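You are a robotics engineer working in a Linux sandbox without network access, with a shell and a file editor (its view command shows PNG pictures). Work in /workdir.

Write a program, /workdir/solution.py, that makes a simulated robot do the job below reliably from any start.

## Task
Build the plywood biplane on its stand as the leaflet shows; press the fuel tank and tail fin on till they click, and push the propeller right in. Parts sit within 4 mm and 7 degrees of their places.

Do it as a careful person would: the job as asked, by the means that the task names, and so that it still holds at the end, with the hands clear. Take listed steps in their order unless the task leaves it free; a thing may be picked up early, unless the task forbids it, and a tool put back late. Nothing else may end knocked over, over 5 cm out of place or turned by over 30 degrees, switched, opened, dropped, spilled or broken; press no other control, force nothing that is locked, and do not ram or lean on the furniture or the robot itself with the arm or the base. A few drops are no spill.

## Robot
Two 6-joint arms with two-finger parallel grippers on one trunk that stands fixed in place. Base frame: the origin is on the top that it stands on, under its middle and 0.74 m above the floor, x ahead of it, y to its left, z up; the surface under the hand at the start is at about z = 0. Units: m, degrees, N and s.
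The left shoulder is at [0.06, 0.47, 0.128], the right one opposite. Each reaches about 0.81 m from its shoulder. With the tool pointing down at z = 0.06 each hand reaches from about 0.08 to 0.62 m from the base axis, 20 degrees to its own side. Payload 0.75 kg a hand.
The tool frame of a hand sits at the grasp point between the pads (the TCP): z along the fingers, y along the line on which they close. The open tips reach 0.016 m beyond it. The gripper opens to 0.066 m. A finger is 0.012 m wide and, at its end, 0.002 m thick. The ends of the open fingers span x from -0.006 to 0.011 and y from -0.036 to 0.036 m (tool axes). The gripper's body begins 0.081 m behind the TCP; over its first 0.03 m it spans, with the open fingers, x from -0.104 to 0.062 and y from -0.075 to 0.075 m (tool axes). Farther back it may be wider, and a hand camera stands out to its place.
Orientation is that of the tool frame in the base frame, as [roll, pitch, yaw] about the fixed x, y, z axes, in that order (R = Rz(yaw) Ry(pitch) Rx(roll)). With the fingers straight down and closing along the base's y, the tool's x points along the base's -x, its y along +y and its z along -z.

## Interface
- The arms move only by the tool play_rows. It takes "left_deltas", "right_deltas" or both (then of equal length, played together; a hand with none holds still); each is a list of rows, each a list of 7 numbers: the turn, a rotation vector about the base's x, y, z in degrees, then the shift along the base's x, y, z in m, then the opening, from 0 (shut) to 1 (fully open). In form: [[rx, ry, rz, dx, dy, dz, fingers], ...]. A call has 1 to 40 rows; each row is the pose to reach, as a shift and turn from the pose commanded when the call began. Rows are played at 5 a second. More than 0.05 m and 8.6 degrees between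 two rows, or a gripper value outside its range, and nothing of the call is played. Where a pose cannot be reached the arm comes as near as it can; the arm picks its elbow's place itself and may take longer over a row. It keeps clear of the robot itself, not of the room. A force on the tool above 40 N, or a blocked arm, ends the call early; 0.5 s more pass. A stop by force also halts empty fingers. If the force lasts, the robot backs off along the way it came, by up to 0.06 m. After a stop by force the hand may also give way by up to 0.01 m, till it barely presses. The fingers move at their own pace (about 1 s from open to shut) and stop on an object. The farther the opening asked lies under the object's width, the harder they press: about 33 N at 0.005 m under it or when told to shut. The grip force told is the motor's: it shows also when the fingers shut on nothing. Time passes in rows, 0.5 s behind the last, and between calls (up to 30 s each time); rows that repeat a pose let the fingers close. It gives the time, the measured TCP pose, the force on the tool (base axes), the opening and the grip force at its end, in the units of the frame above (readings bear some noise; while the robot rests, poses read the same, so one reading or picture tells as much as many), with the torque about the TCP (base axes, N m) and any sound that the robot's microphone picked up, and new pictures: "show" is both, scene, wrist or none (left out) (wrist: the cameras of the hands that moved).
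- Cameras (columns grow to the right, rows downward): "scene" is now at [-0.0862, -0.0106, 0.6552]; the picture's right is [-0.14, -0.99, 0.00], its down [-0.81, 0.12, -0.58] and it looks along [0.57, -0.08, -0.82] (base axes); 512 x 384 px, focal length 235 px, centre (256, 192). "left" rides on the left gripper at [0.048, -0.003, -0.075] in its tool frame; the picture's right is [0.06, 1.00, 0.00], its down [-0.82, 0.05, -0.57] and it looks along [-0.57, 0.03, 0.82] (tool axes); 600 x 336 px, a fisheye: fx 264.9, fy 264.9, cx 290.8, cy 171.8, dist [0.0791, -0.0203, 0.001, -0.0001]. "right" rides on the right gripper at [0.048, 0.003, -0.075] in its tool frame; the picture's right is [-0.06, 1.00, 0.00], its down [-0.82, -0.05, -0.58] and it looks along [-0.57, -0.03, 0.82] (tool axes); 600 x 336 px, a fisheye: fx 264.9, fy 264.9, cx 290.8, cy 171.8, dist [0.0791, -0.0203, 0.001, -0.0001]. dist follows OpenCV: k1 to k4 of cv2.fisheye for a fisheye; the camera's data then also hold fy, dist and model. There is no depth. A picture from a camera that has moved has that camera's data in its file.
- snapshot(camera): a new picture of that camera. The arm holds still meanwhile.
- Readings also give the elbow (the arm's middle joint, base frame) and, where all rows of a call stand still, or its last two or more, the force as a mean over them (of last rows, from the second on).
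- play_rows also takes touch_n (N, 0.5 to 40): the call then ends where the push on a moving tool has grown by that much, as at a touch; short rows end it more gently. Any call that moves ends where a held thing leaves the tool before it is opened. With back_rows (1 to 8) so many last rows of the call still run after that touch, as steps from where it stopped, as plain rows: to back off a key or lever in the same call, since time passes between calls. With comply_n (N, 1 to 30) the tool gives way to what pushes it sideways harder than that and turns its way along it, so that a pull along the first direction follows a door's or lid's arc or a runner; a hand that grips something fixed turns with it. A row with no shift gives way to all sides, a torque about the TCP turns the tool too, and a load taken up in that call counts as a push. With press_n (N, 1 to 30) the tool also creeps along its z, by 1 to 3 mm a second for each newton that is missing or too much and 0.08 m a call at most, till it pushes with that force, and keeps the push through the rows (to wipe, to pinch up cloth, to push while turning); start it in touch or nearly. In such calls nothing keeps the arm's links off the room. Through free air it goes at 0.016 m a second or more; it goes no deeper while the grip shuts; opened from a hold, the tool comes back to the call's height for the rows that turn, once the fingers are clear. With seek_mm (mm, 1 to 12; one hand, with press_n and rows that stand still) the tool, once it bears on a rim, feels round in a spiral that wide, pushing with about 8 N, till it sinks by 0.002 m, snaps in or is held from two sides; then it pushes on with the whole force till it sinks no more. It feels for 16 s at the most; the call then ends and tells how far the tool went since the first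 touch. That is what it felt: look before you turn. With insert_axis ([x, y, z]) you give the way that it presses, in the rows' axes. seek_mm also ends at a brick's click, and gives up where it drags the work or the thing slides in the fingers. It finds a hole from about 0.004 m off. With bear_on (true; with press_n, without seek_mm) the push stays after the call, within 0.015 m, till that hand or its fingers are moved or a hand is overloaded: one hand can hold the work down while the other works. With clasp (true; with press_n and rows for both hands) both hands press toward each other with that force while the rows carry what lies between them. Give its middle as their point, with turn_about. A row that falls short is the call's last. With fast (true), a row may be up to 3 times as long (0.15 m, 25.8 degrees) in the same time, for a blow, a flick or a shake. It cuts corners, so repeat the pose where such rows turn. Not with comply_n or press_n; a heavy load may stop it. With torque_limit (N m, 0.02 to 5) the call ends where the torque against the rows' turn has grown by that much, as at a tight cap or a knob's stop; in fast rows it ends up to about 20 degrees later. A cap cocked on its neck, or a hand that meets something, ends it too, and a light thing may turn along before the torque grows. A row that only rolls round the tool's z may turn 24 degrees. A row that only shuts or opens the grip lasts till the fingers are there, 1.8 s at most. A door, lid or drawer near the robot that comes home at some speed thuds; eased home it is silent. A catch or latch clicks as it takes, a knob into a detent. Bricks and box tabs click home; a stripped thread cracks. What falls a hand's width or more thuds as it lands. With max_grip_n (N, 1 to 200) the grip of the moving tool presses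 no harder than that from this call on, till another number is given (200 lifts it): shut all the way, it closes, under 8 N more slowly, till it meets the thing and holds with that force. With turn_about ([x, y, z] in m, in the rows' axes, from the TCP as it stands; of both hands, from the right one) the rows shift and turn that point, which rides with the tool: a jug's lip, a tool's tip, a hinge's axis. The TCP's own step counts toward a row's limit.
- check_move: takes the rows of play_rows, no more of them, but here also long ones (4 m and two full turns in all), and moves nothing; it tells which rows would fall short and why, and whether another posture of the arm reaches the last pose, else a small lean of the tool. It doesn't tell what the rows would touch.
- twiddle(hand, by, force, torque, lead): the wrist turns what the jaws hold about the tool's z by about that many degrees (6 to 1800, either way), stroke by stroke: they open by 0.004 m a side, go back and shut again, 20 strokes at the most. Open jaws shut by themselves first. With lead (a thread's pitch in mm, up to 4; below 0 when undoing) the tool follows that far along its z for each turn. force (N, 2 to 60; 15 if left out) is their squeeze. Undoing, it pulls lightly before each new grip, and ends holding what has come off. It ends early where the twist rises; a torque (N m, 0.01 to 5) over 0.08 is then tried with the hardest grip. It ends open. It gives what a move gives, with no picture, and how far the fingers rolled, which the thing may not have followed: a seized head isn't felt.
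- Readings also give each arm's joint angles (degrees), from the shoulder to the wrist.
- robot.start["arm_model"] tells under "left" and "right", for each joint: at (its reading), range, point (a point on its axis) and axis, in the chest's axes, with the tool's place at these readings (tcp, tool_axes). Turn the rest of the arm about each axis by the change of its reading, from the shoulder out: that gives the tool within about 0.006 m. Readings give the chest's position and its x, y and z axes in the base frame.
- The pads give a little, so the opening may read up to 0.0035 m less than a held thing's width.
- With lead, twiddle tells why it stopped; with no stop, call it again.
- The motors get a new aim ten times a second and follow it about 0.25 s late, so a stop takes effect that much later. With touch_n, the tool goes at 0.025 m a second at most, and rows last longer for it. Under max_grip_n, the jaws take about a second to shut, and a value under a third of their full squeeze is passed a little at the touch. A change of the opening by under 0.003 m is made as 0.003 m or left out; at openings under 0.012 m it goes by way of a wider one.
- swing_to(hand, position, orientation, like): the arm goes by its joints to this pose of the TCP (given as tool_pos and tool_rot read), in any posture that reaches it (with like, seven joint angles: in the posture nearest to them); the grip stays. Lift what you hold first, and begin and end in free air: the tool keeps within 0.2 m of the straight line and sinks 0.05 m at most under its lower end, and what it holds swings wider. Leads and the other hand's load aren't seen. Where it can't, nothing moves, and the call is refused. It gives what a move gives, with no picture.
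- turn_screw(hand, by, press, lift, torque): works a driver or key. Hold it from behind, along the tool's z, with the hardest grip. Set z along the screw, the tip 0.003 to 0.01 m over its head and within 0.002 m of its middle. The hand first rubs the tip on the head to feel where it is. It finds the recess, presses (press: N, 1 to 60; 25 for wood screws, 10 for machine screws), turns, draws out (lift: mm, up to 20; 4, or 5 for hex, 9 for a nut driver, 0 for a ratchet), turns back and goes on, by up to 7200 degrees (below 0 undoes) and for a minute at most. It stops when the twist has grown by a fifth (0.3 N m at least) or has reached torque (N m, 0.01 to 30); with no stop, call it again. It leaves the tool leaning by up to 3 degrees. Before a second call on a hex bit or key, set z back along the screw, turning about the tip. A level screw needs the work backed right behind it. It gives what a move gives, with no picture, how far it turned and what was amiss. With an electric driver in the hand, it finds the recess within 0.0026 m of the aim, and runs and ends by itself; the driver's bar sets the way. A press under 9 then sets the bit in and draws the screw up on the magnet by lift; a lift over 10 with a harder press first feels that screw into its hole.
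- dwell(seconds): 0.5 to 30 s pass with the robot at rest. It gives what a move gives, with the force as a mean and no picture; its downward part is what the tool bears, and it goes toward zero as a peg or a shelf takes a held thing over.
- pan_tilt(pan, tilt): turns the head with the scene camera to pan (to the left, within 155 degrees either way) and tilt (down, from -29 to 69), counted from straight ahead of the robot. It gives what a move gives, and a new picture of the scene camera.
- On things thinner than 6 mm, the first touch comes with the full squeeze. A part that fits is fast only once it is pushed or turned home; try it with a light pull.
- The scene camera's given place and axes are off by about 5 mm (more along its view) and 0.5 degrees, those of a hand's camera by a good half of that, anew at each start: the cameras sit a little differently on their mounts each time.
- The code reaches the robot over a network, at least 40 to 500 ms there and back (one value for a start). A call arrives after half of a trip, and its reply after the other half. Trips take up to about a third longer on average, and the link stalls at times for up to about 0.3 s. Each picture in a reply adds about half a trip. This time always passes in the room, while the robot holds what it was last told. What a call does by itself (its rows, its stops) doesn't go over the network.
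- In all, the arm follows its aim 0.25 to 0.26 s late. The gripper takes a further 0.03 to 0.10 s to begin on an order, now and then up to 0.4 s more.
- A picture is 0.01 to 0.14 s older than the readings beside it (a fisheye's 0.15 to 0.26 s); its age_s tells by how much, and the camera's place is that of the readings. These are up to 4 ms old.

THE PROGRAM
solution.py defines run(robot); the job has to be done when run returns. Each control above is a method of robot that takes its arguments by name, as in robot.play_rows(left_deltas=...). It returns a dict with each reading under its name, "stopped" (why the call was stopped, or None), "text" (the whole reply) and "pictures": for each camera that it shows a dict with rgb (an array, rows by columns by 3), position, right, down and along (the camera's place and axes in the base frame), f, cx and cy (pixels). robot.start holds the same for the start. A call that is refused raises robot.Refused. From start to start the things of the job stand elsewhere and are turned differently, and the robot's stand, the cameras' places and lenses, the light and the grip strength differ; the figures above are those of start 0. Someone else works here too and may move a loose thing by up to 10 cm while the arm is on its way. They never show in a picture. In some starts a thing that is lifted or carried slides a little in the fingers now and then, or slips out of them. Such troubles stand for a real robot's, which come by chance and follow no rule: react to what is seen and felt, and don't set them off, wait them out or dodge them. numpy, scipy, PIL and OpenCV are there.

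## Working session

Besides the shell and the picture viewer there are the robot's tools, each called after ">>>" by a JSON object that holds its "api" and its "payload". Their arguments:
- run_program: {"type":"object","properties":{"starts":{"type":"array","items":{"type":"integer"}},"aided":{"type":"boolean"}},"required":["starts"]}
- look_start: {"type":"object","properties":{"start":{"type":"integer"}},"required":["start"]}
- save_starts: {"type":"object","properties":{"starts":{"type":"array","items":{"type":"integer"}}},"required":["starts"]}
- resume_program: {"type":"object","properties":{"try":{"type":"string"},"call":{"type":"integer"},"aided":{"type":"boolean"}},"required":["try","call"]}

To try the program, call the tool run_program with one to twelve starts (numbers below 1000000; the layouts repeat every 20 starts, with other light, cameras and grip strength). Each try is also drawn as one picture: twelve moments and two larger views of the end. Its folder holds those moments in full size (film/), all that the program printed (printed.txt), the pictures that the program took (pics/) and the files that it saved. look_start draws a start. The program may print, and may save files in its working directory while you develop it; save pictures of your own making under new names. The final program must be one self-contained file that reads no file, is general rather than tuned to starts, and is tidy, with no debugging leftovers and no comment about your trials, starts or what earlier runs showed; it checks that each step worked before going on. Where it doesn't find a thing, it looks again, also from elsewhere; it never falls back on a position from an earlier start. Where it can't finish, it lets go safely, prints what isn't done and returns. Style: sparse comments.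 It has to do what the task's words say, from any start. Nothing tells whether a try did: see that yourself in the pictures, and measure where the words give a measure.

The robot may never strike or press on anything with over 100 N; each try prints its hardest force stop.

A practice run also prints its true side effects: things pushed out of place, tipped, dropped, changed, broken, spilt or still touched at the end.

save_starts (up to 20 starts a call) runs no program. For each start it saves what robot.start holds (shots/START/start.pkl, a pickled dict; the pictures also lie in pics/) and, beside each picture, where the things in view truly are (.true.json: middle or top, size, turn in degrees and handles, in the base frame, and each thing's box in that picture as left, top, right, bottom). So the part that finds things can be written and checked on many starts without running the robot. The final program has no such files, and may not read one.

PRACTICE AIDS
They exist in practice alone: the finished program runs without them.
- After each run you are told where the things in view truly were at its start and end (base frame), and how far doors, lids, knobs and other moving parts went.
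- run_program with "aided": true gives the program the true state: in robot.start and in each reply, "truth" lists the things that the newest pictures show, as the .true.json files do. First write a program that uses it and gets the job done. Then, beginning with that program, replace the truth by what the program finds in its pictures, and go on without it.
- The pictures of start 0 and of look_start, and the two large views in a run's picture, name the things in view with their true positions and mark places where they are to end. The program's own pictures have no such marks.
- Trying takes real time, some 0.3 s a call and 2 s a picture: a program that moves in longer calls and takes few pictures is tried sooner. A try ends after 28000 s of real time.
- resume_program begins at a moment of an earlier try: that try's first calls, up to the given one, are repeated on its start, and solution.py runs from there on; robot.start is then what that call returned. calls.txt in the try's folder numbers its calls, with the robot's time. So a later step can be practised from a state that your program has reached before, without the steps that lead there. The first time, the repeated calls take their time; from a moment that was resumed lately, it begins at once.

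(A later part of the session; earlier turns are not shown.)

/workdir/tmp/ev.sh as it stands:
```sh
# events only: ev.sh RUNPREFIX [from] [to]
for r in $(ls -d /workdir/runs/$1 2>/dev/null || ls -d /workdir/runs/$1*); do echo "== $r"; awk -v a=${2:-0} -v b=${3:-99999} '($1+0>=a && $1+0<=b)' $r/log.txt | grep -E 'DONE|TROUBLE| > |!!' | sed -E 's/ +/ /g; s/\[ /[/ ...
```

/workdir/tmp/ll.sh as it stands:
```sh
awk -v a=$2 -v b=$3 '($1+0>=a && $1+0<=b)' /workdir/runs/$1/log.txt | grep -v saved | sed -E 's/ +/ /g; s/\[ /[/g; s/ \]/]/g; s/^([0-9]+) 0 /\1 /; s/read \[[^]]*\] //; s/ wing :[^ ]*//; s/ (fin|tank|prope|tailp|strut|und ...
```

>>> {"api": "run_program", "payload": {"starts": [20,21,22,23,24,25,29,30,31,33,35,36]}}

```text
start 20: the program ran to its end; ended at 1038 s after 411 calls; force stops 0; side effects: none; picture: runs/026_start20/film.png
truly, at the start (base frame, m): biplane stand middle [0.252, -0.013, 0.041], turned 118.0 degrees; undercarriage middle [0.281, -0.161, 0.036], turned 176.0 degrees; lower wing middle [0.275, 0.263, 0.028], turned -91.0 degrees; fuselage middle [0.29, -0.547, 0.035], turned -94.0 degrees; wing strut middle [0.247, -0.376, 0.036], turned -93.0 degrees; wing strut middle [0.244, -0.414, 0.036], turned -93.0 degrees; upper wing middle [0.348, 0.262, 0.028], turned -91.0 degrees; tailplane middle [0.206, 0.336, 0.028], turned -91.0 degrees; propeller middle [0.258, -0.452, 0.043], turned -3.0 degrees; fuel tank middle [0.135, 0.202, 0.007], turned 89.0 degrees; tail fin middle [0.203, 0.177, 0.038], turned -1.0 degrees; biplane leaflet middle [0.534, -0.045, 0.133], turned -93.0 degrees; wing parts board middle [0.28, 0.263, 0.013], turned -91.0 degrees; fuselage parts board middle [0.293, -0.363, 0.025],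 turned -93.0 degrees
truly, at the end (base frame, m): biplane stand middle [0.254, -0.017, 0.041], turned 115.0 degrees; undercarriage middle [0.277, -0.006, 0.043], turned 115.0 degrees; lower wing middle [0.277, -0.006, 0.063], turned -64.0 degrees; fuselage middle [0.252, -0.018, 0.101], turned 116.0 degrees; wing strut middle [0.243, 0.065, 0.092], turned -64.0 degrees; wing strut middle [0.311, -0.076, 0.092], turned -64.0 degrees; upper wing middle [0.277, -0.006, 0.121], turned -64.0 degrees; tailplane middle [0.19, -0.048, 0.095], turned 117.0 degrees; propeller middle [0.322, 0.016, 0.086], turned 115.0 degrees; fuel tank middle [0.277, -0.005, 0.131], turned -64.0 degrees; tail fin middle [0.189, -0.049, 0.12], turned 116.0 degrees; fuselage parts board middle [0.293, -0.363, 0.025], turned -93.0 degrees; wing parts board middle [0.28, 0.263, 0.013], turned -91.0 degrees; biplane leaflet middle [0.534, -0.045, 0.133], turned -93.0 degrees
done 10

start 21: the program ran to its end; ended at 1177 s after 563 calls; force stops 0; side effects: none; picture: runs/026_start21/film.png
truly, at the start (base frame, m): biplane stand middle [0.328, 0.07, 0.041], turned -101.0 degrees; undercarriage middle [0.294, -0.165, 0.04], turned -83.0 degrees; lower wing middle [0.33, 0.356, 0.028], turned -94.0 degrees; fuselage middle [0.167, -0.164, 0.035], turned -166.0 degrees; wing strut middle [0.307, -0.246, 0.036], turned -83.0 degrees; wing strut middle [0.312, -0.284, 0.036], turned -83.0 degrees; upper wing middle [0.403, 0.35, 0.028], turned -94.0 degrees; tailplane middle [0.265, 0.433, 0.028], turned -94.0 degrees; propeller middle [0.332, -0.318, 0.043], turned 7.0 degrees; fuel tank middle [0.194, 0.308, 0.007], turned 14.0 degrees; tail fin middle [0.17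, 0.223, 0.006], turned -116.0 degrees; wing parts board middle [0.335, 0.355, 0.013], turned -94.0 degrees; fuselage parts board middle [0.35, -0.224, 0.025], turned -83.0 degrees; biplane leaflet middle [0.602, 0.047, 0.133], turned -93.0 degrees
truly, at the end (base frame, m): biplane stand middle [0.319, 0.057, 0.041], turned -99.0 degrees; undercarriage middle [0.293, 0.061, 0.043], turned -99.0 degrees; lower wing middle [0.293, 0.061, 0.063], turned -99.0 degrees; fuselage middle [0.321, 0.057, 0.101], turned -99.0 degrees; wing strut middle [0.281, -0.016, 0.092], turned -99.0 degrees; wing strut middle [0.305, 0.139, 0.092], turned -99.0 degrees; upper wing middle [0.293, 0.062, 0.121], turned -99.0 degrees; tailplane middle [0.389, 0.046, 0.095], turned -99.0 degrees; propeller middle [0.244, 0.069, 0.086], turned -98.0 degrees; fuel tank middle [0.293, 0.062, 0.131], turned 81.0 degrees; tail fin middle [0.39, 0.046, 0.12], turned -99.0 degrees; wing parts board middle [0.335, 0.355, 0.013], turned -94.0 degrees; fuselage parts board middle [0.349, -0.225, 0.025], turned -83.0 degrees; biplane leaflet middle [0.602, 0.047, 0.133], turned -93.0 degrees
done 10

start 22: the program ran to its end; ended at 1106 s after 478 calls; force stops 0; side effects: none; picture: runs/026_start22/film.png
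truly, at the start (base frame, m): biplane stand middle [0.299, 0.051, 0.041], turned 159.0 degrees; undercarriage middle [0.118, -0.034, 0.036], turned -122.0 degrees; lower wing middle [0.281, 0.391, 0.028], turned -93.0 degrees; fuselage middle [0.322, -0.239, 0.051], turned -178.0 degrees; wing strut middle [0.225, -0.273, 0.036], turned -88.0 degrees; wing strut middle [0.226, -0.311, 0.036], turned -88.0 degrees; upper wing middle [0.354, 0.388, 0.028], turned -93.0 degrees; tailplane middle [0.213, 0.467, 0.028], turned -93.0 degrees; propeller middle [0.243, -0.347, 0.043], turned 2.0 degrees; fuel tank middle [0.168, 0.298, 0.015], turned -94.0 degrees; tail fin middle [0.166, 0.157, 0.006], turned 32.0 degrees; biplane leaflet middle [0.524, 0.098, 0.133], turned -93.0 degrees; wing parts board middle [0.286, 0.391, 0.013], turned -93.0 degrees; fuselage parts board middle [0.27, -0.256, 0.025], turned -88.0 degrees
truly, at the end (base frame, m): biplane stand middle [0.298, 0.05, 0.041], turned 159.0 degrees; undercarriage middle [0.307, 0.074, 0.043], turned 159.0 degrees; lower wing middle [0.307, 0.074, 0.063], turned -22.0 degrees; fuselage middle [0.296, 0.047, 0.101], turned 158.0 degrees; wing strut middle [0.235, 0.103, 0.092], turned -22.0 degrees; wing strut middle [0.379, 0.045, 0.092], turned -22.0 degrees; upper wing middle [0.307, 0.074, 0.121], turned -22.0 degrees; tailplane middle [0.271, -0.016, 0.095], turned 158.0 degrees; propeller middle [0.326, 0.12, 0.086], turned 157.0 degrees; fuel tank middle [0.307, 0.074, 0.131], turned 158.0 degrees; tail fin middle [0.27, -0.017, 0.12], turned 158.0 degrees; wing parts board middle [0.286, 0.391, 0.013], turned -93.0 degrees; fuselage parts board middle [0.27, -0.256, 0.025], turned -89.0 degrees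; biplane leaflet middle [0.524, 0.098, 0.133], turned -93.0 degrees
done 10

start 23: the program ran to its end; ended at 1161 s after 506 calls; force stops 0; side effects: none; picture: runs/026_start23/film.png
truly, at the start (base frame, m): biplane stand middle [0.305, 0.044, 0.041], turned 93.0 degrees; undercarriage middle [0.153, -0.343, 0.036], turned 90.0 degrees; lower wing middle [0.27, 0.344, 0.028], turned -108.0 degrees; fuselage middle [0.14, -0.102, 0.035], turned 177.0 degrees; wing strut middle [0.24, -0.277, 0.036], turned -91.0 degrees; wing strut middle [0.24, -0.315, 0.036], turned -91.0 degrees; upper wing middle [0.339, 0.322, 0.028], turned -108.0 degrees; tailplane middle [0.224, 0.435, 0.028], turned -108.0 degrees; propeller middle [0.256, -0.351, 0.043], turned -1.0 degrees; fuel tank middle [0.157, 0.367, 0.007], turned 52.0 degrees; tail fin middle [0.21, 0.198, 0.006], turned 143.0 degrees; wing parts board middle [0.274, 0.343, 0.013], turned -108.0 degrees; biplane leaflet middle [0.546, 0.076, 0.133], turned -92.0 degrees; fuselage parts board middle [0.287, -0.261, 0.025], turned -91.0 degrees
truly, at the end (base frame, m): biplane stand middle [0.302, 0.039, 0.041], turned 90.0 degrees; lower wing middle [0.328, 0.04, 0.063], turned -90.0 degrees; fuselage middle [0.3, 0.039, 0.101], turned 91.0 degrees; wing strut middle [0.328, 0.117, 0.092], turned -90.0 degrees; wing strut middle [0.328, -0.039, 0.092], turned -90.0 degrees; upper wing middle [0.328, 0.039, 0.121], turned -90.0 degrees; tailplane middle [0.231, 0.037, 0.095], turned 91.0 degrees; propeller middle [0.378, 0.041, 0.086], turned 91.0 degrees; fuel tank middle [0.328, 0.039, 0.131], turned -88.0 degrees; tail fin middle [0.23, 0.037, 0.12], turned 92.0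 degrees; wing parts board middle [0.274, 0.343, 0.013], turned -108.0 degrees; fuselage parts board middle [0.285, -0.262, 0.025], turned -91.0 degrees; biplane leaflet middle [0.546, 0.076, 0.133], turned -92.0 degrees
done 10

start 24: the program ran to its end; ended at 970 s after 482 calls; force stops 0; side effects: none; picture: runs/026_start24/film.png
truly, at the start (base frame, m): biplane stand middle [0.248, -0.054, 0.041], turned -91.0 degrees; undercarriage middle [0.252, -0.292, 0.04], turned -86.0 degrees; lower wing middle [0.291, 0.18, 0.028], turned -86.0 degrees; fuselage middle [0.251, -0.171, 0.035], turned -72.0 degrees; wing strut middle [0.26, -0.374, 0.036], turned -86.0 degrees; wing strut middle [0.262, -0.412, 0.036], turned -86.0 degrees; upper wing middle [0.364, 0.185, 0.028], turned -86.0 degrees; tailplane middle [0.216, 0.248, 0.028], turned -86.0 degrees; propeller middle [0.281, -0.447, 0.043], turned 4.0 degrees; fuel tank middle [0.222, 0.154, 0.023], turned 4.0 degrees; tail fin middle [0.127, 0.126, 0.006], turned -52.0 degrees; wing parts board middle [0.296, 0.181, 0.013], turned -86.0 degrees; biplane leaflet middle [0.568, -0.005, 0.133], turned -89.0 degrees; fuselage parts board middle [0.304, -0.355, 0.025], turned -86.0 degrees
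truly, at the end (base frame, m): biplane stand middle [0.247, -0.06, 0.041], turned -87.0 degrees; undercarriage middle [0.221, -0.062, 0.043], turned -87.0 degrees; lower wing middle [0.221, -0.062, 0.063], turned -88.0 degrees; fuselage middle [0.249, -0.06, 0.101], turned -87.0 degrees; wing strut middle [0.224, -0.14, 0.092], turned -88.0 degrees; wing strut middle [0.218, 0.016, 0.092], turned -88.0 degrees; upper wing middle [0.221, -0.062, 0.121], turned -88.0 degrees; tailplane middle [0.318, -0.057, 0.095], turned -87.0 degrees; propeller middle [0.171, -0.065, 0.086], turned -88.0 degrees; fuel tank middle [0.221, -0.062, 0.131], turned -87.0 degrees; tail fin middle [0.319, -0.057, 0.12], turned -87.0 degrees; fuselage parts board middle [0.303, -0.355, 0.025], turned -86.0 degrees; wing parts board middle [0.296, 0.181, 0.013], turned -86.0 degrees; biplane leaflet middle [0.568, -0.005, 0.133], turned -89.0 degrees
done 10

start 25: the program ran to its end; ended at 1062 s after 475 calls; force stops 0; side effects: none; picture: runs/026_start25/film.png
truly, at the start (base frame, m): biplane stand middle [0.318, -0.022, 0.041], turned 159.0 degrees; undercarriage middle [0.301, -0.227, 0.04], turned -95.0 degrees; lower wing middle [0.341, 0.3, 0.028], turned -91.0 degrees; fuselage middle [0.396, -0.286, 0.051], turned 175.0 degrees; wing strut middle [0.296, -0.308, 0.036], turned -95.0 degrees; wing strut middle [0.292, -0.346, 0.036], turned -95.0 degrees; upper wing middle [0.414, 0.298, 0.028], turned -91.0 degrees; tailplane middle [0.271, 0.374, 0.028], turned -91.0 degrees; propeller middle [0.305, -0.384, 0.043], turned -5.0 degrees; fuel tank middle [0.274, 0.211, 0.023], turned -106.0 degrees; tail fin middle [0.362, 0.132, 0.006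], turned -140.0 degrees; fuselage parts board middle [0.343, -0.297, 0.025], turned -95.0 degrees; wing parts board middle [0.346, 0.3, 0.013], turned -91.0 degrees; biplane leaflet middle [0.585, 0.051, 0.133], turned -86.0 degrees
truly, at the end (base frame, m): biplane stand middle [0.315, -0.025, 0.041], turned 160.0 degrees; undercarriage middle [0.324, -0.002, 0.044], turned -20.0 degrees; lower wing middle [0.324, -0.003, 0.063], turned -19.0 degrees; fuselage middle [0.315, -0.031, 0.103], turned 160.0 degrees; wing strut middle [0.25, 0.021, 0.092], turned -19.0 degrees; wing strut middle [0.397, -0.03, 0.092], turned -19.0 degrees; upper wing middle [0.325, -0.005, 0.124], turned -20.0 degrees; tailplane middle [0.291, -0.095, 0.095], turned 161.0 degrees; propeller middle [0.341, 0.043, 0.09], turned -21.0 degrees; fuel tank middle [0.325, -0.005, 0.133], turned -20.0 degrees; tail fin middle [0.291, -0.097, 0.12], turned 160.0 degrees; wing parts board middle [0.346, 0.3, 0.013], turned -91.0 degrees; fuselage parts board middle [0.341, -0.297, 0.025], turned -95.0 degrees; biplane leaflet middle [0.585, 0.051, 0.133], turned -86.0 degrees
done 10

start 29: the program ran to its end; ended at 1285 s after 554 calls; force stops 0; side effects: none; picture: runs/026_start29/film.png
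truly, at the start (base frame, m): biplane stand middle [0.295, -0.093, 0.041], turned -166.0 degrees; undercarriage middle [0.28, -0.281, 0.04], turned -93.0 degrees; lower wing middle [0.274, 0.274, 0.028], turned -66.0 degrees; fuselage middle [0.377, -0.336, 0.051], turned 177.0 degrees; wing strut middle [0.278, -0.363, 0.036], turned -93.0 degrees; wing strut middle [0.276, -0.401, 0.036], turned -93.0 degrees; upper wing middle [0.34, 0.304, 0.028], turned -66.0 degrees; tailplane middle [0.179, 0.311, 0.028], turned -66.0 degrees; propeller middle [0.291, -0.438, 0.043], turned -3.0 degrees; fuel tank middle [0.359, 0.067, 0.007], turned 67.0 degrees; tail fin middle [0.242, 0.053, 0.006], turned 68.0 degrees; biplane leaflet middle [0.59, -0.08, 0.133], turned -86.0 degrees; fuselage parts board middle [0.325, -0.349, 0.025], turned -93.0 degrees; wing parts board middle [0.278, 0.276, 0.013], turned -66.0 degrees
truly, at the end (base frame, m): biplane stand middle [0.295, -0.094, 0.041], turned -166.0 degrees; undercarriage middle [0.289, -0.069, 0.043], turned 13.0 degrees; lower wing middle [0.289, -0.069, 0.063], turned -168.0 degrees; fuselage middle [0.295, -0.097, 0.101], turned -168.0 degrees; wing strut middle [0.213, -0.086, 0.092], turned 12.0 degrees; wing strut middle [0.365, -0.052, 0.092], turned -168.0 degrees; upper wing middle [0.289, -0.069, 0.121], turned -168.0 degrees; tailplane middle [0.308, -0.164, 0.095], turned -169.0 degrees; propeller middle [0.279, -0.02, 0.086], turned -168.0 degrees; fuel tank middle [0.289, -0.069, 0.131], turned 11.0 degrees; tail fin middle [0.309, -0.165, 0.12], turned -168.0 degrees; fuselage parts board middle [0.323, -0.355, 0.025], turned -93.0 degrees; wing parts board middle [0.278, 0.276, 0.013],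 turned -66.0 degrees; biplane leaflet middle [0.59, -0.08, 0.133], turned -86.0 degrees
done 10

start 30: the program ran to its end; ended at 949 s after 410 calls; force stops 0; side effects: none; picture: runs/026_start30/film.png
truly, at the start (base frame, m): biplane stand middle [0.301, -0.08, 0.041], turned -122.0 degrees; undercarriage middle [0.302, -0.284, 0.04], turned -91.0 degrees; lower wing middle [0.327, 0.207, 0.028], turned -95.0 degrees; fuselage middle [0.358, -0.539, 0.035], turned -101.0 degrees; wing strut middle [0.302, -0.366, 0.036], turned -91.0 degrees; wing strut middle [0.301, -0.404, 0.036], turned -91.0 degrees; upper wing middle [0.399, 0.201, 0.028], turned -95.0 degrees; tailplane middle [0.262, 0.285, 0.028], turned -95.0 degrees; propeller middle [0.317, -0.441, 0.043], turned -1.0 degrees; fuel tank middle [0.161, 0.301, 0.007], turned 143.0 degrees; tail fin middle [0.177, 0.168, 0.006], turned 131.0 degrees; wing parts board middle [0.332, 0.207, 0.013], turned -95.0 degrees; biplane leaflet middle [0.576, -0.013, 0.133], turned -89.0 degrees; fuselage parts board middle [0.348, -0.351, 0.025], turned -91.0 degrees
truly, at the end (base frame, m): biplane stand middle [0.301, -0.08, 0.041], turned -121.0 degrees; undercarriage middle [0.279, -0.067, 0.043], turned 59.0 degrees; lower wing middle [0.279, -0.067, 0.063], turned -121.0 degrees; fuselage middle [0.303, -0.082, 0.101], turned -122.0 degrees; wing strut middle [0.238, -0.134, 0.092], turned 59.0 degrees; wing strut middle [0.32, -0.001, 0.092], turned -122.0 degrees; upper wing middle [0.279, -0.067, 0.121], turned -121.0 degrees; tailplane middle [0.361, -0.119, 0.095], turned -122.0 degrees; propeller middle [0.237, -0.041, 0.086], turned -123.0 degrees; fuel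 tank middle [0.279, -0.067, 0.131], turned -122.0 degrees; tail fin middle [0.362, -0.119, 0.12], turned -123.0 degrees; fuselage parts board middle [0.348, -0.351, 0.025], turned -91.0 degrees; wing parts board middle [0.332, 0.207, 0.013], turned -95.0 degrees; biplane leaflet middle [0.576, -0.013, 0.133], turned -89.0 degrees
done 10

start 31: the program ran to its end; ended at 952 s after 422 calls; force stops 0; side effects: none; picture: runs/026_start31/film.png
truly, at the start (base frame, m): biplane stand middle [0.25, -0.059, 0.041], turned 41.0 degrees; undercarriage middle [0.237, -0.274, 0.04], turned -89.0 degrees; lower wing middle [0.278, 0.279, 0.028], turned -89.0 degrees; fuselage middle [0.122, -0.28, 0.035], turned -22.0 degrees; wing strut middle [0.241, -0.356, 0.036], turned -89.0 degrees; wing strut middle [0.241, -0.394, 0.036], turned -89.0 degrees; upper wing middle [0.351, 0.28, 0.028], turned -89.0 degrees; tailplane middle [0.206, 0.35, 0.028], turned -89.0 degrees; propeller middle [0.258, -0.43, 0.043], turned 1.0 degrees; fuel tank middle [0.11, 0.3, 0.007], turned -13.0 degrees; tail fin middle [0.133, 0.154, 0.006], turned -50.0 degrees; fuselage parts board middle [0.286, -0.339, 0.025], turned -89.0 degrees; wing parts board middle [0.283, 0.279, 0.013], turned -89.0 degrees; biplane leaflet middle [0.52, -0.042, 0.133], turned -86.0 degrees
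truly, at the end (base frame, m): biplane stand middle [0.248, -0.059, 0.041], turned 40.0 degrees; undercarriage middle [0.265, -0.079, 0.043], turned 40.0 degrees; lower wing middle [0.265, -0.079, 0.063], turned 41.0 degrees; fuselage middle [0.247, -0.057, 0.101], turned 40.0 degrees; wing strut middle [0.324, -0.028, 0.092], turned 41.0 degrees; wing strut middle [0.206, -0.13, 0.092], turned -139.0 degrees; upper wing middle [0.265, -0.079, 0.121], turned 41.0 degrees; tailplane middle [0.203, -0.004, 0.095], turned 39.0 degrees; propeller middle [0.297, -0.117, 0.086], turned 41.0 degrees; fuel tank middle [0.265, -0.079, 0.131], turned -140.0 degrees; tail fin middle [0.202, -0.003, 0.12], turned 40.0 degrees; fuselage parts board middle [0.285, -0.339, 0.025], turned -89.0 degrees; wing parts board middle [0.283, 0.279, 0.013], turned -89.0 degrees; biplane leaflet middle [0.52, -0.042, 0.133], turned -86.0 degrees
done 10

start 33: the program ran to its end; ended at 1073 s after 493 calls; force stops 0; side effects: none; picture: runs/026_start33/film.png
truly, at the start (base frame, m): biplane stand middle [0.297, -0.028, 0.041], turned 56.0 degrees; undercarriage middle [0.091, -0.233, 0.036], turned -2.0 degrees; lower wing middle [0.275, 0.259, 0.028], turned -84.0 degrees; fuselage middle [0.295, -0.169, 0.035], turned 88.0 degrees; wing strut middle [0.258, -0.365, 0.036], turned -85.0 degrees; wing strut middle [0.262, -0.403, 0.036], turned -85.0 degrees; upper wing middle [0.347, 0.266, 0.028], turned -84.0 degrees; tailplane middle [0.197, 0.323, 0.028], turned -84.0 degrees; propeller middle [0.281, -0.438, 0.043], turned 5.0 degrees; fuel tank middle [0.131, 0.131, 0.007], turned -84.0 degrees; tail fin middle [0.276, 0.114, 0.006], turned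 35.0 degrees; biplane leaflet middle [0.562, -0.054, 0.133], turned -92.0 degrees; wing parts board middle [0.28, 0.259, 0.013], turned -84.0 degrees; fuselage parts board middle [0.303, -0.345, 0.025], turned -85.0 degrees
truly, at the end (base frame, m): biplane stand middle [0.297, -0.028, 0.041], turned 55.0 degrees; undercarriage middle [0.318, -0.043, 0.043], turned 55.0 degrees; lower wing middle [0.318, -0.043, 0.063], turned -124.0 degrees; fuselage middle [0.294, -0.028, 0.101], turned 56.0 degrees; wing strut middle [0.362, 0.021, 0.092], turned -124.0 degrees; wing strut middle [0.275, -0.108, 0.092], turned -124.0 degrees; upper wing middle [0.318, -0.043, 0.121], turned -124.0 degrees; tailplane middle [0.237, 0.01, 0.095], turned 56.0 degrees; propeller middle [0.359, -0.071, 0.086], turned 58.0 degrees; fuel tank middle [0.318, -0.043, 0.131], turned -123.0 degrees; tail fin middle [0.236, 0.011, 0.12], turned 56.0 degrees; fuselage parts board middle [0.302, -0.345, 0.025], turned -85.0 degrees; wing parts board middle [0.28, 0.259, 0.013], turned -84.0 degrees; biplane leaflet middle [0.562, -0.054, 0.133], turned -92.0 degrees
done 10

start 35: the program ran to its end; ended at 931 s after 451 calls; force stops 0; side effects: none; picture: runs/026_start35/film.png
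truly, at the start (base frame, m): biplane stand middle [0.286, -0.029, 0.041], turned -94.0 degrees; undercarriage middle [0.248, -0.239, 0.04], turned -98.0 degrees; lower wing middle [0.264, 0.243, 0.028], turned -85.0 degrees; fuselage middle [0.34, -0.304, 0.051], turned 172.0 degrees; wing strut middle [0.239, -0.321, 0.036], turned -98.0 degrees; wing strut middle [0.233, -0.358, 0.036], turned -98.0 degrees; upper wing middle [0.336, 0.249, 0.028], turned -85.0 degrees; tailplane middle [0.186, 0.307, 0.028], turned -85.0 degrees; propeller middle [0.244, -0.397, 0.043], turned -8.0 degrees; fuel tank middle [0.159, 0.171, 0.018], turned 98.0 degrees; tail fin middle [0.261, 0.086, 0.006], turned -31.0 degrees; wing parts board middle [0.269, 0.243, 0.013], turned -85.0 degrees; fuselage parts board middle [0.286, -0.311, 0.025], turned -98.0 degrees; biplane leaflet middle [0.539, 0.001, 0.133], turned -96.0 degrees
truly, at the end (base frame, m): biplane stand middle [0.286, -0.031, 0.041], turned -94.0 degrees; undercarriage middle [0.26, -0.029, 0.043], turned -94.0 degrees; lower wing middle [0.26, -0.029, 0.063], turned -94.0 degrees; fuselage middle [0.288, -0.031, 0.101], turned -95.0 degrees; wing strut middle [0.254, -0.107, 0.092], turned -94.0 degrees; wing strut middle [0.265, 0.049, 0.092], turned -94.0 degrees; upper wing middle [0.26, -0.029, 0.121], turned -94.0 degrees; tailplane middle [0.356, -0.037, 0.095], turned -95.0 degrees; propeller middle [0.21, -0.024, 0.086], turned -95.0 degrees; fuel tank middle [0.26, -0.029, 0.131], turned -95.0 degrees; tail fin middle [0.358, -0.038, 0.12], turned -96.0 degrees; fuselage parts board middle [0.285, -0.312, 0.025], turned -99.0 degrees; wing parts board middle [0.269, 0.243, 0.013], turned -85.0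 degrees; biplane leaflet middle [0.539, 0.001, 0.133], turned -96.0 degrees
done 10

start 36: the program ran to its end; ended at 1003 s after 484 calls; force stops 0; side effects: none; picture: runs/026_start36/film.png
truly, at the start (base frame, m): biplane stand middle [0.324, 0.061, 0.041], turned -117.0 degrees; undercarriage middle [0.277, -0.122, 0.04], turned -94.0 degrees; lower wing middle [0.297, 0.391, 0.028], turned -79.0 degrees; fuselage middle [0.373, -0.179, 0.051], turned 176.0 degrees; wing strut middle [0.273, -0.204, 0.036], turned -94.0 degrees; wing strut middle [0.271, -0.242, 0.036], turned -94.0 degrees; upper wing middle [0.369, 0.405, 0.028], turned -79.0 degrees; tailplane middle [0.214, 0.448, 0.028], turned -79.0 degrees; propeller middle [0.284, -0.279, 0.043], turned -4.0 degrees; fuel tank middle [0.232, 0.356, 0.023], turned 11.0 degrees; tail fin middle [0.283, 0.232, 0.006], turned -81.0 degrees; fuselage parts board middle [0.32, -0.191, 0.025], turned -94.0 degrees; biplane leaflet middle [0.602, 0.09, 0.133], turned -88.0 degrees; wing parts board middle [0.302, 0.392, 0.013], turned -79.0 degrees
truly, at the end (base frame, m): biplane stand middle [0.324, 0.059, 0.041], turned -117.0 degrees; undercarriage middle [0.301, 0.071, 0.043], turned -117.0 degrees; lower wing middle [0.301, 0.071, 0.063], turned -117.0 degrees; fuselage middle [0.326, 0.058, 0.101], turned -118.0 degrees; wing strut middle [0.266, 0.001, 0.092], turned 63.0 degrees; wing strut middle [0.335, 0.141, 0.092], turned -117.0 degrees; upper wing middle [0.301, 0.071, 0.121], turned -116.0 degrees; tailplane middle [0.386, 0.025, 0.095], turned -119.0 degrees; propeller middle [0.257, 0.094, 0.086], turned -117.0 degrees; fuel tank middle [0.301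, 0.071, 0.131], turned 62.0 degrees; tail fin middle [0.388, 0.025, 0.12], turned -119.0 degrees; wing parts board middle [0.302, 0.392, 0.013], turned -79.0 degrees; fuselage parts board middle [0.32, -0.192, 0.025], turned -94.0 degrees; biplane leaflet middle [0.602, 0.09, 0.133], turned -88.0 degrees
done 10
```

```bash
cd /workdir; ls runs/026_start25 | head -30; grep -l "truly" -r runs/026_start25 | head; W=130 bash tmp/ev.sh 026 | grep -vE 'DONE|> search (tank|fin|fuselage|undercarriage)$|heard: snap' 
```

```text
calls.pkl
calls.txt
film
film.png
log.txt
ov
pics
printed.txt
solution.py
state_0.pkl
state_1.pkl
state_10.pkl
state_2.pkl
state_3.pkl
state_4.pkl
state_5.pkl
state_6.pkl
state_7.pkl
state_8.pkl
state_9.pkl
== /workdir/runs/026_start20
== /workdir/runs/026_start21
186 TROUBLE the lower wing is not where it should be
186 > recover strut
188 408 > look_over
222 > withdraw strut 
235 > withdraw strut 
257 TROUBLE the strut is not home
257 > recover strut
330 > press upper wing (6,)
343 TROUBLE the upper wing is not home
343 > recover upper wing
413 > withdraw tank 
499 > withdraw fin 
== /workdir/runs/026_start22
159 > withdraw strut 
== /workdir/runs/026_start23
160 TROUBLE the lower wing is not where it should be
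160 > recover strut
162 381 > look_over
176 TROUBLE the lower wing is not where it should be
176 > recover strut
178 418 > look_over
195 > put_down right
287 > withdraw upper wing 
== /workdir/runs/026_start24
160 > withdraw strut 
415 > withdraw propeller 
424 TROUBLE the fuselage is not where it should be
424 > recover propeller
426 850 > look_over
== /workdir/runs/026_start25
411 > withdraw propeller 
424 > withdraw propeller 
== /workdir/runs/026_start29
13 > search upper wing
114 > withdraw lower wing 
254 TROUBLE the upper wing is not where it should be
254 > recover upper wing
255 552 > look_over
263 TROUBLE the upper wing is not where it should be
263 > recover upper wing
264 583 > look_over
277 > put_down left
285 > search upper wing
293 > drag upper wing
310 742 TROUBLE no free way for the left arm
386 TROUBLE the fuselage is not where it should be
386 > recover tank
== /workdir/runs/026_start30
== /workdir/runs/026_start31
226 > withdraw upper wing 
358 > withdraw fin 
== /workdir/runs/026_start33
70 > move_aside fin
73 > drag fin
88 > drag fin
107 TROUBLE no way to pick the fin up
107 > recover fin
108 263 > move_aside fin
152 > put_down right
363 793 TROUBLE no free way for the left arm
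363 793 > recover tailplane
== /workdir/runs/026_start35
59 > move_aside fin
73 > put_down left
172 > withdraw strut 
391 > withdraw fin 
== /workdir/runs/026_start36
154 > press strut (6,)
271 > withdraw tank 
363 > move_aside fin
363 > put_down left
414 > withdraw fin 
```

```bash
cd /workdir; grep -E 'END|DONE (tank|fin|prop|tailp)|misfit prop|heard' runs/026_start25/log.txt | sed -E 's/ +/ /g' | cut -c1-260; bash tmp/ll.sh 026_start25 395 475 | grep -v ' look ' ; cat runs/026_start25/printed.txt | tail -5
```

```text
258 551 !! play_rows heard: snap
263 0 DONE tank [ 0.5 -0.3 0.4 -0.2 0.3 0.2] clicks 1
312 0 DONE tailplane [ 3.4 -0.4 0.3 -0.3 0.1 -2. ] clicks 1
355 778 !! play_rows heard: snap
360 0 DONE fin [ 3.8 0.2 1.4 0.2 0. -2.1] clicks 2
444 0 misfit propeller [ 0.1 0.6 1.3 11.1]
464 0 misfit propeller [0.3 0.6 2.3 0.2]
464 0 DONE propeller [-0.9 2.4 3.6 -0.7 -2. -0.8] clicks 2
475 1062 END 10 un[0. 1.4 0.1] lo[-0.1 2.6 -0.1] fu[-1.2 3.1 1.9] st[-0.6 4.5 -0.2] st[-0.9 3.3 -0.3] up[-1.9 3.8 2.7] ta[-2.1 3.8 2.9] ta[-0.8 3.2 0.5] fi[-1.7 3.5 0.6] pr[-0.9 2.5 3.4]
396 stage [-2.6 -2.6 4. 1. 0. 0. 0.] seen [-2.1 -4.2 4.3] rot [-0.3 -0.7 -0.4] S [315.7 -30.5]
398 stage [-2.6 -2.6 4. 1. 0. 0. 0.] seen [-2.9 -4.2 2.8] rot [-0.2 -0.5 -0.3] S [315.7 -30.5]
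400 stage [-2.6 -2.6 4. 1. 0. 0. 0.] seen [-2. -5.3 3.9] rot [-0.5 -3.8 -0.3] S [315.7 -30.4]
403 stage [0.6 0.6 -1. 1. 0.2 0.2 -2.] seen [0.1 -2.2 -2.6] rot [0.7 -0.3 -1.6] S [314.8 -30.2]
405 stage [1.3 2.6 -1. 1. 0.2 0.2 -2.] seen [0.2 -1.6 -1.7] rot [1.3 -3.1 -2.1] S [314.5 -30.2]
407 stage [1.8 4.6 -1. 1. 0.2 0.2 -2.] seen [-0. -1.5 -2.3] rot [1.3 -3.2 -1.7] S [314.1 -30.2]
409 stage [2.7 6.6 -1. 1. 0.2 0.2 -2.] seen [0.6 6.6 -1.7] rot [2.6 -1.8 -1.3] S [313.9 -30.2]
411 stage [0 0 10 0 0 0 0] seen [3.3 -3.2 5.8] rot [-2.1 -3.8 2.] S [314.1 -30.1]
411 > withdraw propeller 
413 stage [-2.6 2.6 14. 1. 0. 0. 0.] seen [4. 11.4 8.1] rot [-1.2 9.5 -2.3] S [314.1 -29.9]
415 stage [-2.6 2.6 4. 1. 0. 0. 0.] seen [-2.4 4.3 4.4] rot [0.1 0.3 -0.] S [314.2 -29.8]
417 stage [-2.6 2.6 4. 1. 0. 0. 0.] seen [-1.2 1.4 3.7] rot [0.1 -0.1 0.1] S [314.2 -29.9]
419 stage [-2.6 2.6 4. 1. 0. 0. 0.] seen [-0.6 2.9 2.5] rot [0.1 -0. -0.1] S [314.3 -29.9]
422 stage [0.6 -0.6 -1. 1. 0.2 -0.2 -2.] seen [2.2 -1.7 -0.3] rot [0.2 -0.8 -0.3] S [314.1 -29.7]
424 stage [0 0 10 0 0 0 0] seen [1.8 0.6 9.4] rot [-0.3 0. 0.3] S [314.2 -29.8]
424 > withdraw propeller 
426 stage [2.6 -2.6 14. 1. 0. 0. 0.] seen [4.3 -2.1 15.] rot [-0.1 -0.5 0.] S [314.2 -30.]
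428 stage [2.6 -2.6 4. 1. 0. 0. 0.] seen [2.8 -3.9 5.7] rot [-0.1 -0.4 -0.1] S [314.2 -30.]
431 stage [-0.6 0.6 -1. 1. -0.2 0.2 -2.] seen [0.8 -2.9 -3.3] rot [1.8 -0.7 -1.2] S [313.7 -29.2]
433 stage [-2.2 2.6 -1. 1. -0.2 0.2 -2.] seen [0.5 -2.3 -3.9] rot [1.9 4.7 1.3] S [314. -29.4]
435 stage [0.2 -1.2 -4.4 0. -0.1 0.1 -2.] seen [0.5 -2.4 -9.7] rot [-0.2 -3. -1.1] S [314. -30.5]
437 stage [0. 0. -22. 0. -0. -0. -2.5] seen [0.1 -2.4 -22.2] rot [2.1 -1.2 -0.1] S [314.6 -30.5]
444 misfit propeller [0.1 0.6 1.3 11.1]
444 plan propeller 1.3 [('left', 6, [-32.0, -8.0, 10.0], [0.0, 0.0, -1.0])]
453 998 took propeller w 4.8 [-1.7 -0. 1.8 0. 0.3 -0.2]
457 stage [0. 0. -22. 0. -0. -0. -2.5] seen [-0.5 -4.3 -21.5] rot [0.7 3.3 -0.1] S [314.4 -32.1]
464 misfit propeller [0.3 0.6 2.3 0.2]
464 DONE propeller [-0.9 2.4 3.6 -0.7 -2. -0.8] clicks 2
464 audit propeller [-0.9 2.4 3.6 -0.7 -2. -0.8]
464 audit fin [-1.9 3.4 0.2 -1.3 -2. -0.1]
468 misfit tailplane [0.2 0.3 0.5 0.3]
468 audit tailplane [-0.8 3.1 0.6 -1.5 -2.1 0.3]
468 audit tank [-2.1 3.6 2.9 -1.2 -1.7 0.2]
468 audit upper wing [-1.9 3.7 2.7 -1.3 -2. -0.4]
468 audit strut [-0.9 3.2 -0.3 -2.5 -1.5 0.3]
468 audit strut [-0.5 4.3 -0.3 -2.6 -1. 0.2]
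468 audit fuselage [-1.2 3. 1.9 -1.3 -1.8 -0.]
468 audit lower wing [-0.1 2.5 -0.1 -2.5 0.1 0.3]
471 misfit undercarriage [0.4 0.1 1.7 0.3]
474 misfit undercarriage [0.3 0.2 1.8 0.3]
474 audit undercarriage [0. 1.4 0.1 -1.8 0. 0.3]
475 1062 END 10 un[0. 1.4 0.1] lo[-0.1 2.6 -0.1] fu[-1.2 3.1 1.9] st[-0.6 4.5 -0.2] st[-0.9 3.3 -0.3] up[-1.9 3.8 2.7] ta[-2.1 3.8 2.9] ta[-
475 1062 cpu 54.583643671 5.495051313000044
done 10
```

View /workdir/runs/026_start25/film.png

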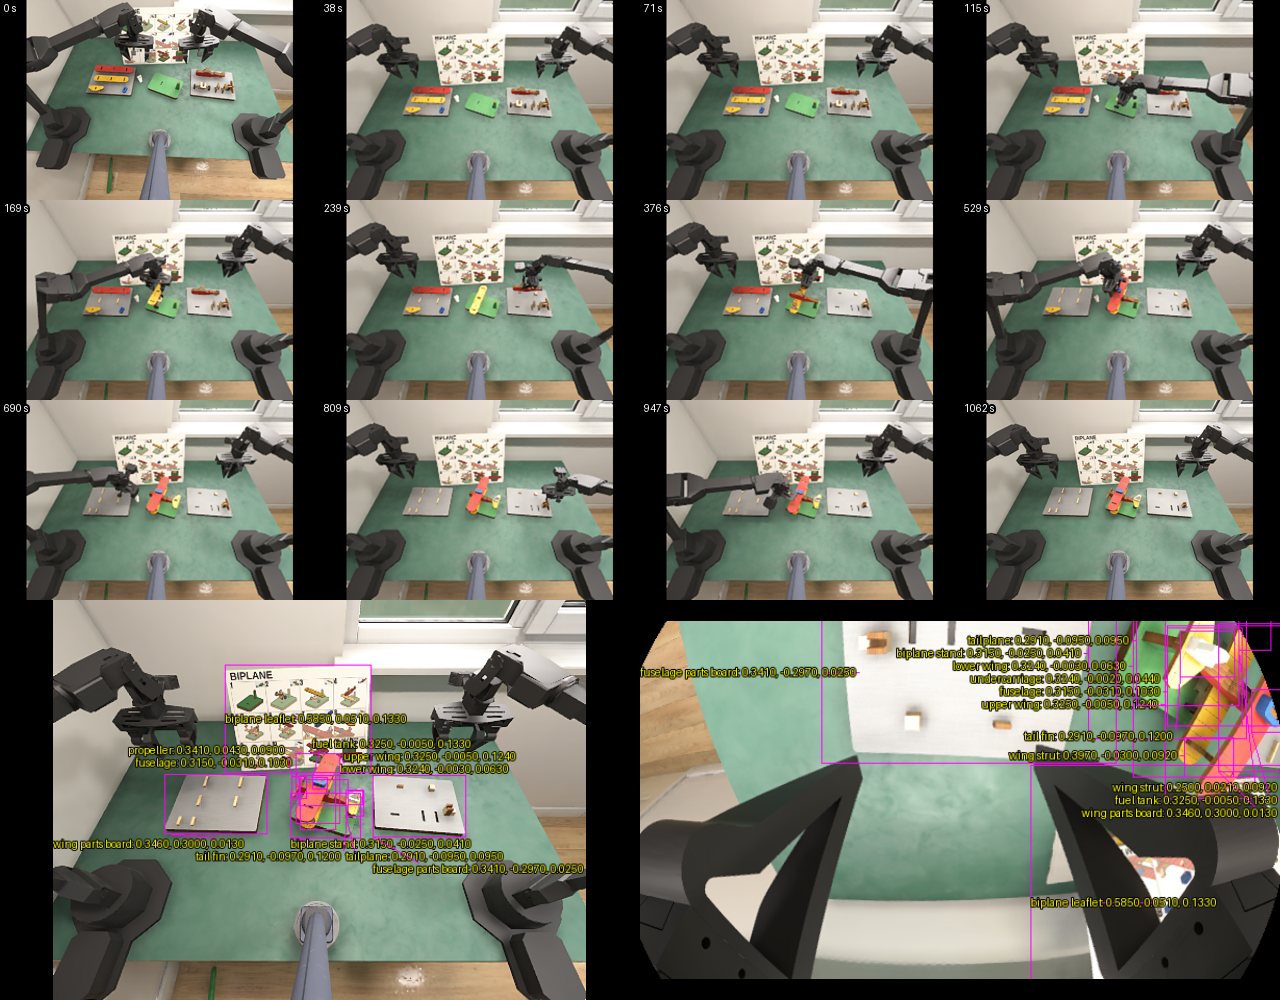

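```bash
cd /workdir; ls; wc -l src/*.py; grep END runs/026*/log.txt | cut -c1-400
```

```text
lib
pics
runs
shots
solution.py
src
src_023
start0
tmp
   136 src/a_kin.py
   161 src/b_geo.py
    78 src/c_parts.py
   343 src/d_world.py
    52 src/e_arm.py
   201 src/f_rig.py
   207 src/g_plan.py
   357 src/h_find.py
   555 src/i_job.py
  2090 total
runs/026_start20/log.txt:411 1038 END 10 un[0.1 0.1 0.1] lo[ 0.2  0.3 -0.1] fu[-0.3 -0.1  0.1] st[0.  0.7 0.2] st[ 0.2 -0.3 -0.3] up[-0.   0.3  0. ] ta[-0.  -0.1  0.5] ta[-0.9 -0.2  0.5] fi[-1.1 -0.5  0.9] pr[ 0.5 -0.4 -0.3]
runs/026_start21/log.txt:563 1177 END 10 un[-0.   0.1 -0.1] lo[ 0.   0.  -0.1] fu[-0.3  0.   0. ] st[-0.4  0.6  0. ] st[-0.  -1.  -0.3] up[-0.3  0.  -0.1] ta[-0.2 -0.   0.2] ta[-0.7  0.1  0.4] fi[-0.5 -0.1  0.7] pr[ 0.1 -0.5 -0.5]
runs/026_start22/log.txt:478 1106 END 10 un[ 0.   0.1 -0.2] lo[ 0.1  0.2 -0. ] fu[ 0.4 -0.1  0.2] st[-0.  -1.1 -0.1] st[0.1 1.  0.1] up[-0.1  0.2  0.1] ta[-0.  -0.1  0.5] ta[ 1.5 -0.3  0.5] fi[ 1.7 -0.3  0.6] pr[-0.7 -0.3 -0.2]
runs/026_start23/log.txt:506 1161 END 10 un[ 0.2 -0.1 -0.1] lo[ 0.3  0.1 -0.2] fu[-0.4 -0.1  0. ] st[ 0.3 -0.3 -0.3] st[ 0.5  0.1 -0.2] up[ 0.4  0.1 -0.1] ta[ 0.3 -0.1  0.2] ta[-2.1 -0.4  0.4] fi[-2.2 -0.3  0.7] pr[ 1.2 -0.6 -0.2]
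runs/026_start24/log.txt:482 970 END 10 un[ 0.1  0.1 -0.2] lo[ 0.1  0.1 -0.3] fu[ 0.2 -0.1  0.1] st[ 0.1 -0.5 -0.2] st[ 0.3  0.4 -0.2] up[ 0.2 -0.2 -0. ] ta[ 0.3 -0.2  0.4] ta[-0.2 -0.1  0.2] fi[-0.3 -0.2  0.4] pr[ 0.5 -0.5 -0.4]
runs/026_start25/log.txt:475 1062 END 10 un[0.  1.4 0.1] lo[-0.1  2.6 -0.1] fu[-1.2  3.1  1.9] st[-0.6  4.5 -0.2] st[-0.9  3.3 -0.3] up[-1.9  3.8  2.7] ta[-2.1  3.8  2.9] ta[-0.8  3.2  0.5] fi[-1.7  3.5  0.6] pr[-0.9  2.5  3.4]
runs/026_start29/log.txt:554 1284 END 10 un[ 0.2  0.4 -0.3] lo[ 0.2  0.8 -0.4] fu[ 1.2  0.6 -0.4] st[ 0.4 -0.1 -0.8] st[0.1 1.9 0.1] up[ 0.4  0.9 -0.3] ta[ 0.4  0.6 -0. ] ta[ 3.5  0.6 -0.6] fi[ 3.5  0.3 -0.1] pr[-1.7 -0.  -0.5]
runs/026_start30/log.txt:410 948 END 10 un[ 0.5  0.2 -0. ] lo[ 0.6  0.3 -0.1] fu[0.9 0.1 0.1] st[ 0.7  0.4 -0.4] st[0.4 0.5 0.1] up[ 0.5  0.1 -0.1] ta[0.6 0.1 0.4] ta[1.9 0.3 0.3] fi[ 1.9 -0.   0.6] pr[-0.2 -0.3 -0.1]
runs/026_start31/log.txt:422 952 END 10 un[-0.1 -0.   0.1] lo[-0.  -0.2  0.1] fu[ 0.1 -0.1  0.3] st[-0.4  0.1  0.1] st[ 0.2 -1.1  0.2] up[-0.3 -0.2  0.1] ta[-0.1 -0.2  0.5] ta[ 1.1 -0.1  0.7] fi[ 0.9 -0.5  0.9] pr[-0.7 -0.3 -0.3]
runs/026_start33/log.txt:493 1073 END 10 un[ 0.  0. -0.] lo[ 0.1 -0.2 -0.1] fu[-0.5 -0.   0. ] st[-0.4  0.3 -0.6] st[ 0.2 -1.6 -0.2] up[ 0.1 -0.2 -0.3] ta[ 0.  -0.3  0.2] ta[-2.1 -0.2  0.4] fi[-1.9  0.1  1. ] pr[ 0.9 -0.2 -0.5]
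runs/026_start35/log.txt:451 930 END 10 un[-0.1  0.1  0.1] lo[-0.2  0.  -0.2] fu[0.6 0.  0.1] st[-0.4 -0.7 -0. ] st[-0.3  0.4 -0. ] up[-0.4 -0.1  0.1] ta[-0.1  0.1  0.6] ta[2.4 0.  0.3] fi[ 2.6 -0.2  0.6] pr[-1.6 -0.4 -0.3]
runs/026_start36/log.txt:484 1003 END 10 un[ 0.   0.1 -0.3] lo[-0.   0.3 -0.4] fu[ 0.4  0.1 -0.1] st[-0.3  0.5 -0.4] st[ 0.  -0.  -0.4] up[-0.1  0.3 -0.2] ta[-0.1  0.1 -0. ] ta[2.  0.1 0.2] fi[ 2.  -0.1  0.5] pr[-1.3 -0.4 -0.7]
```

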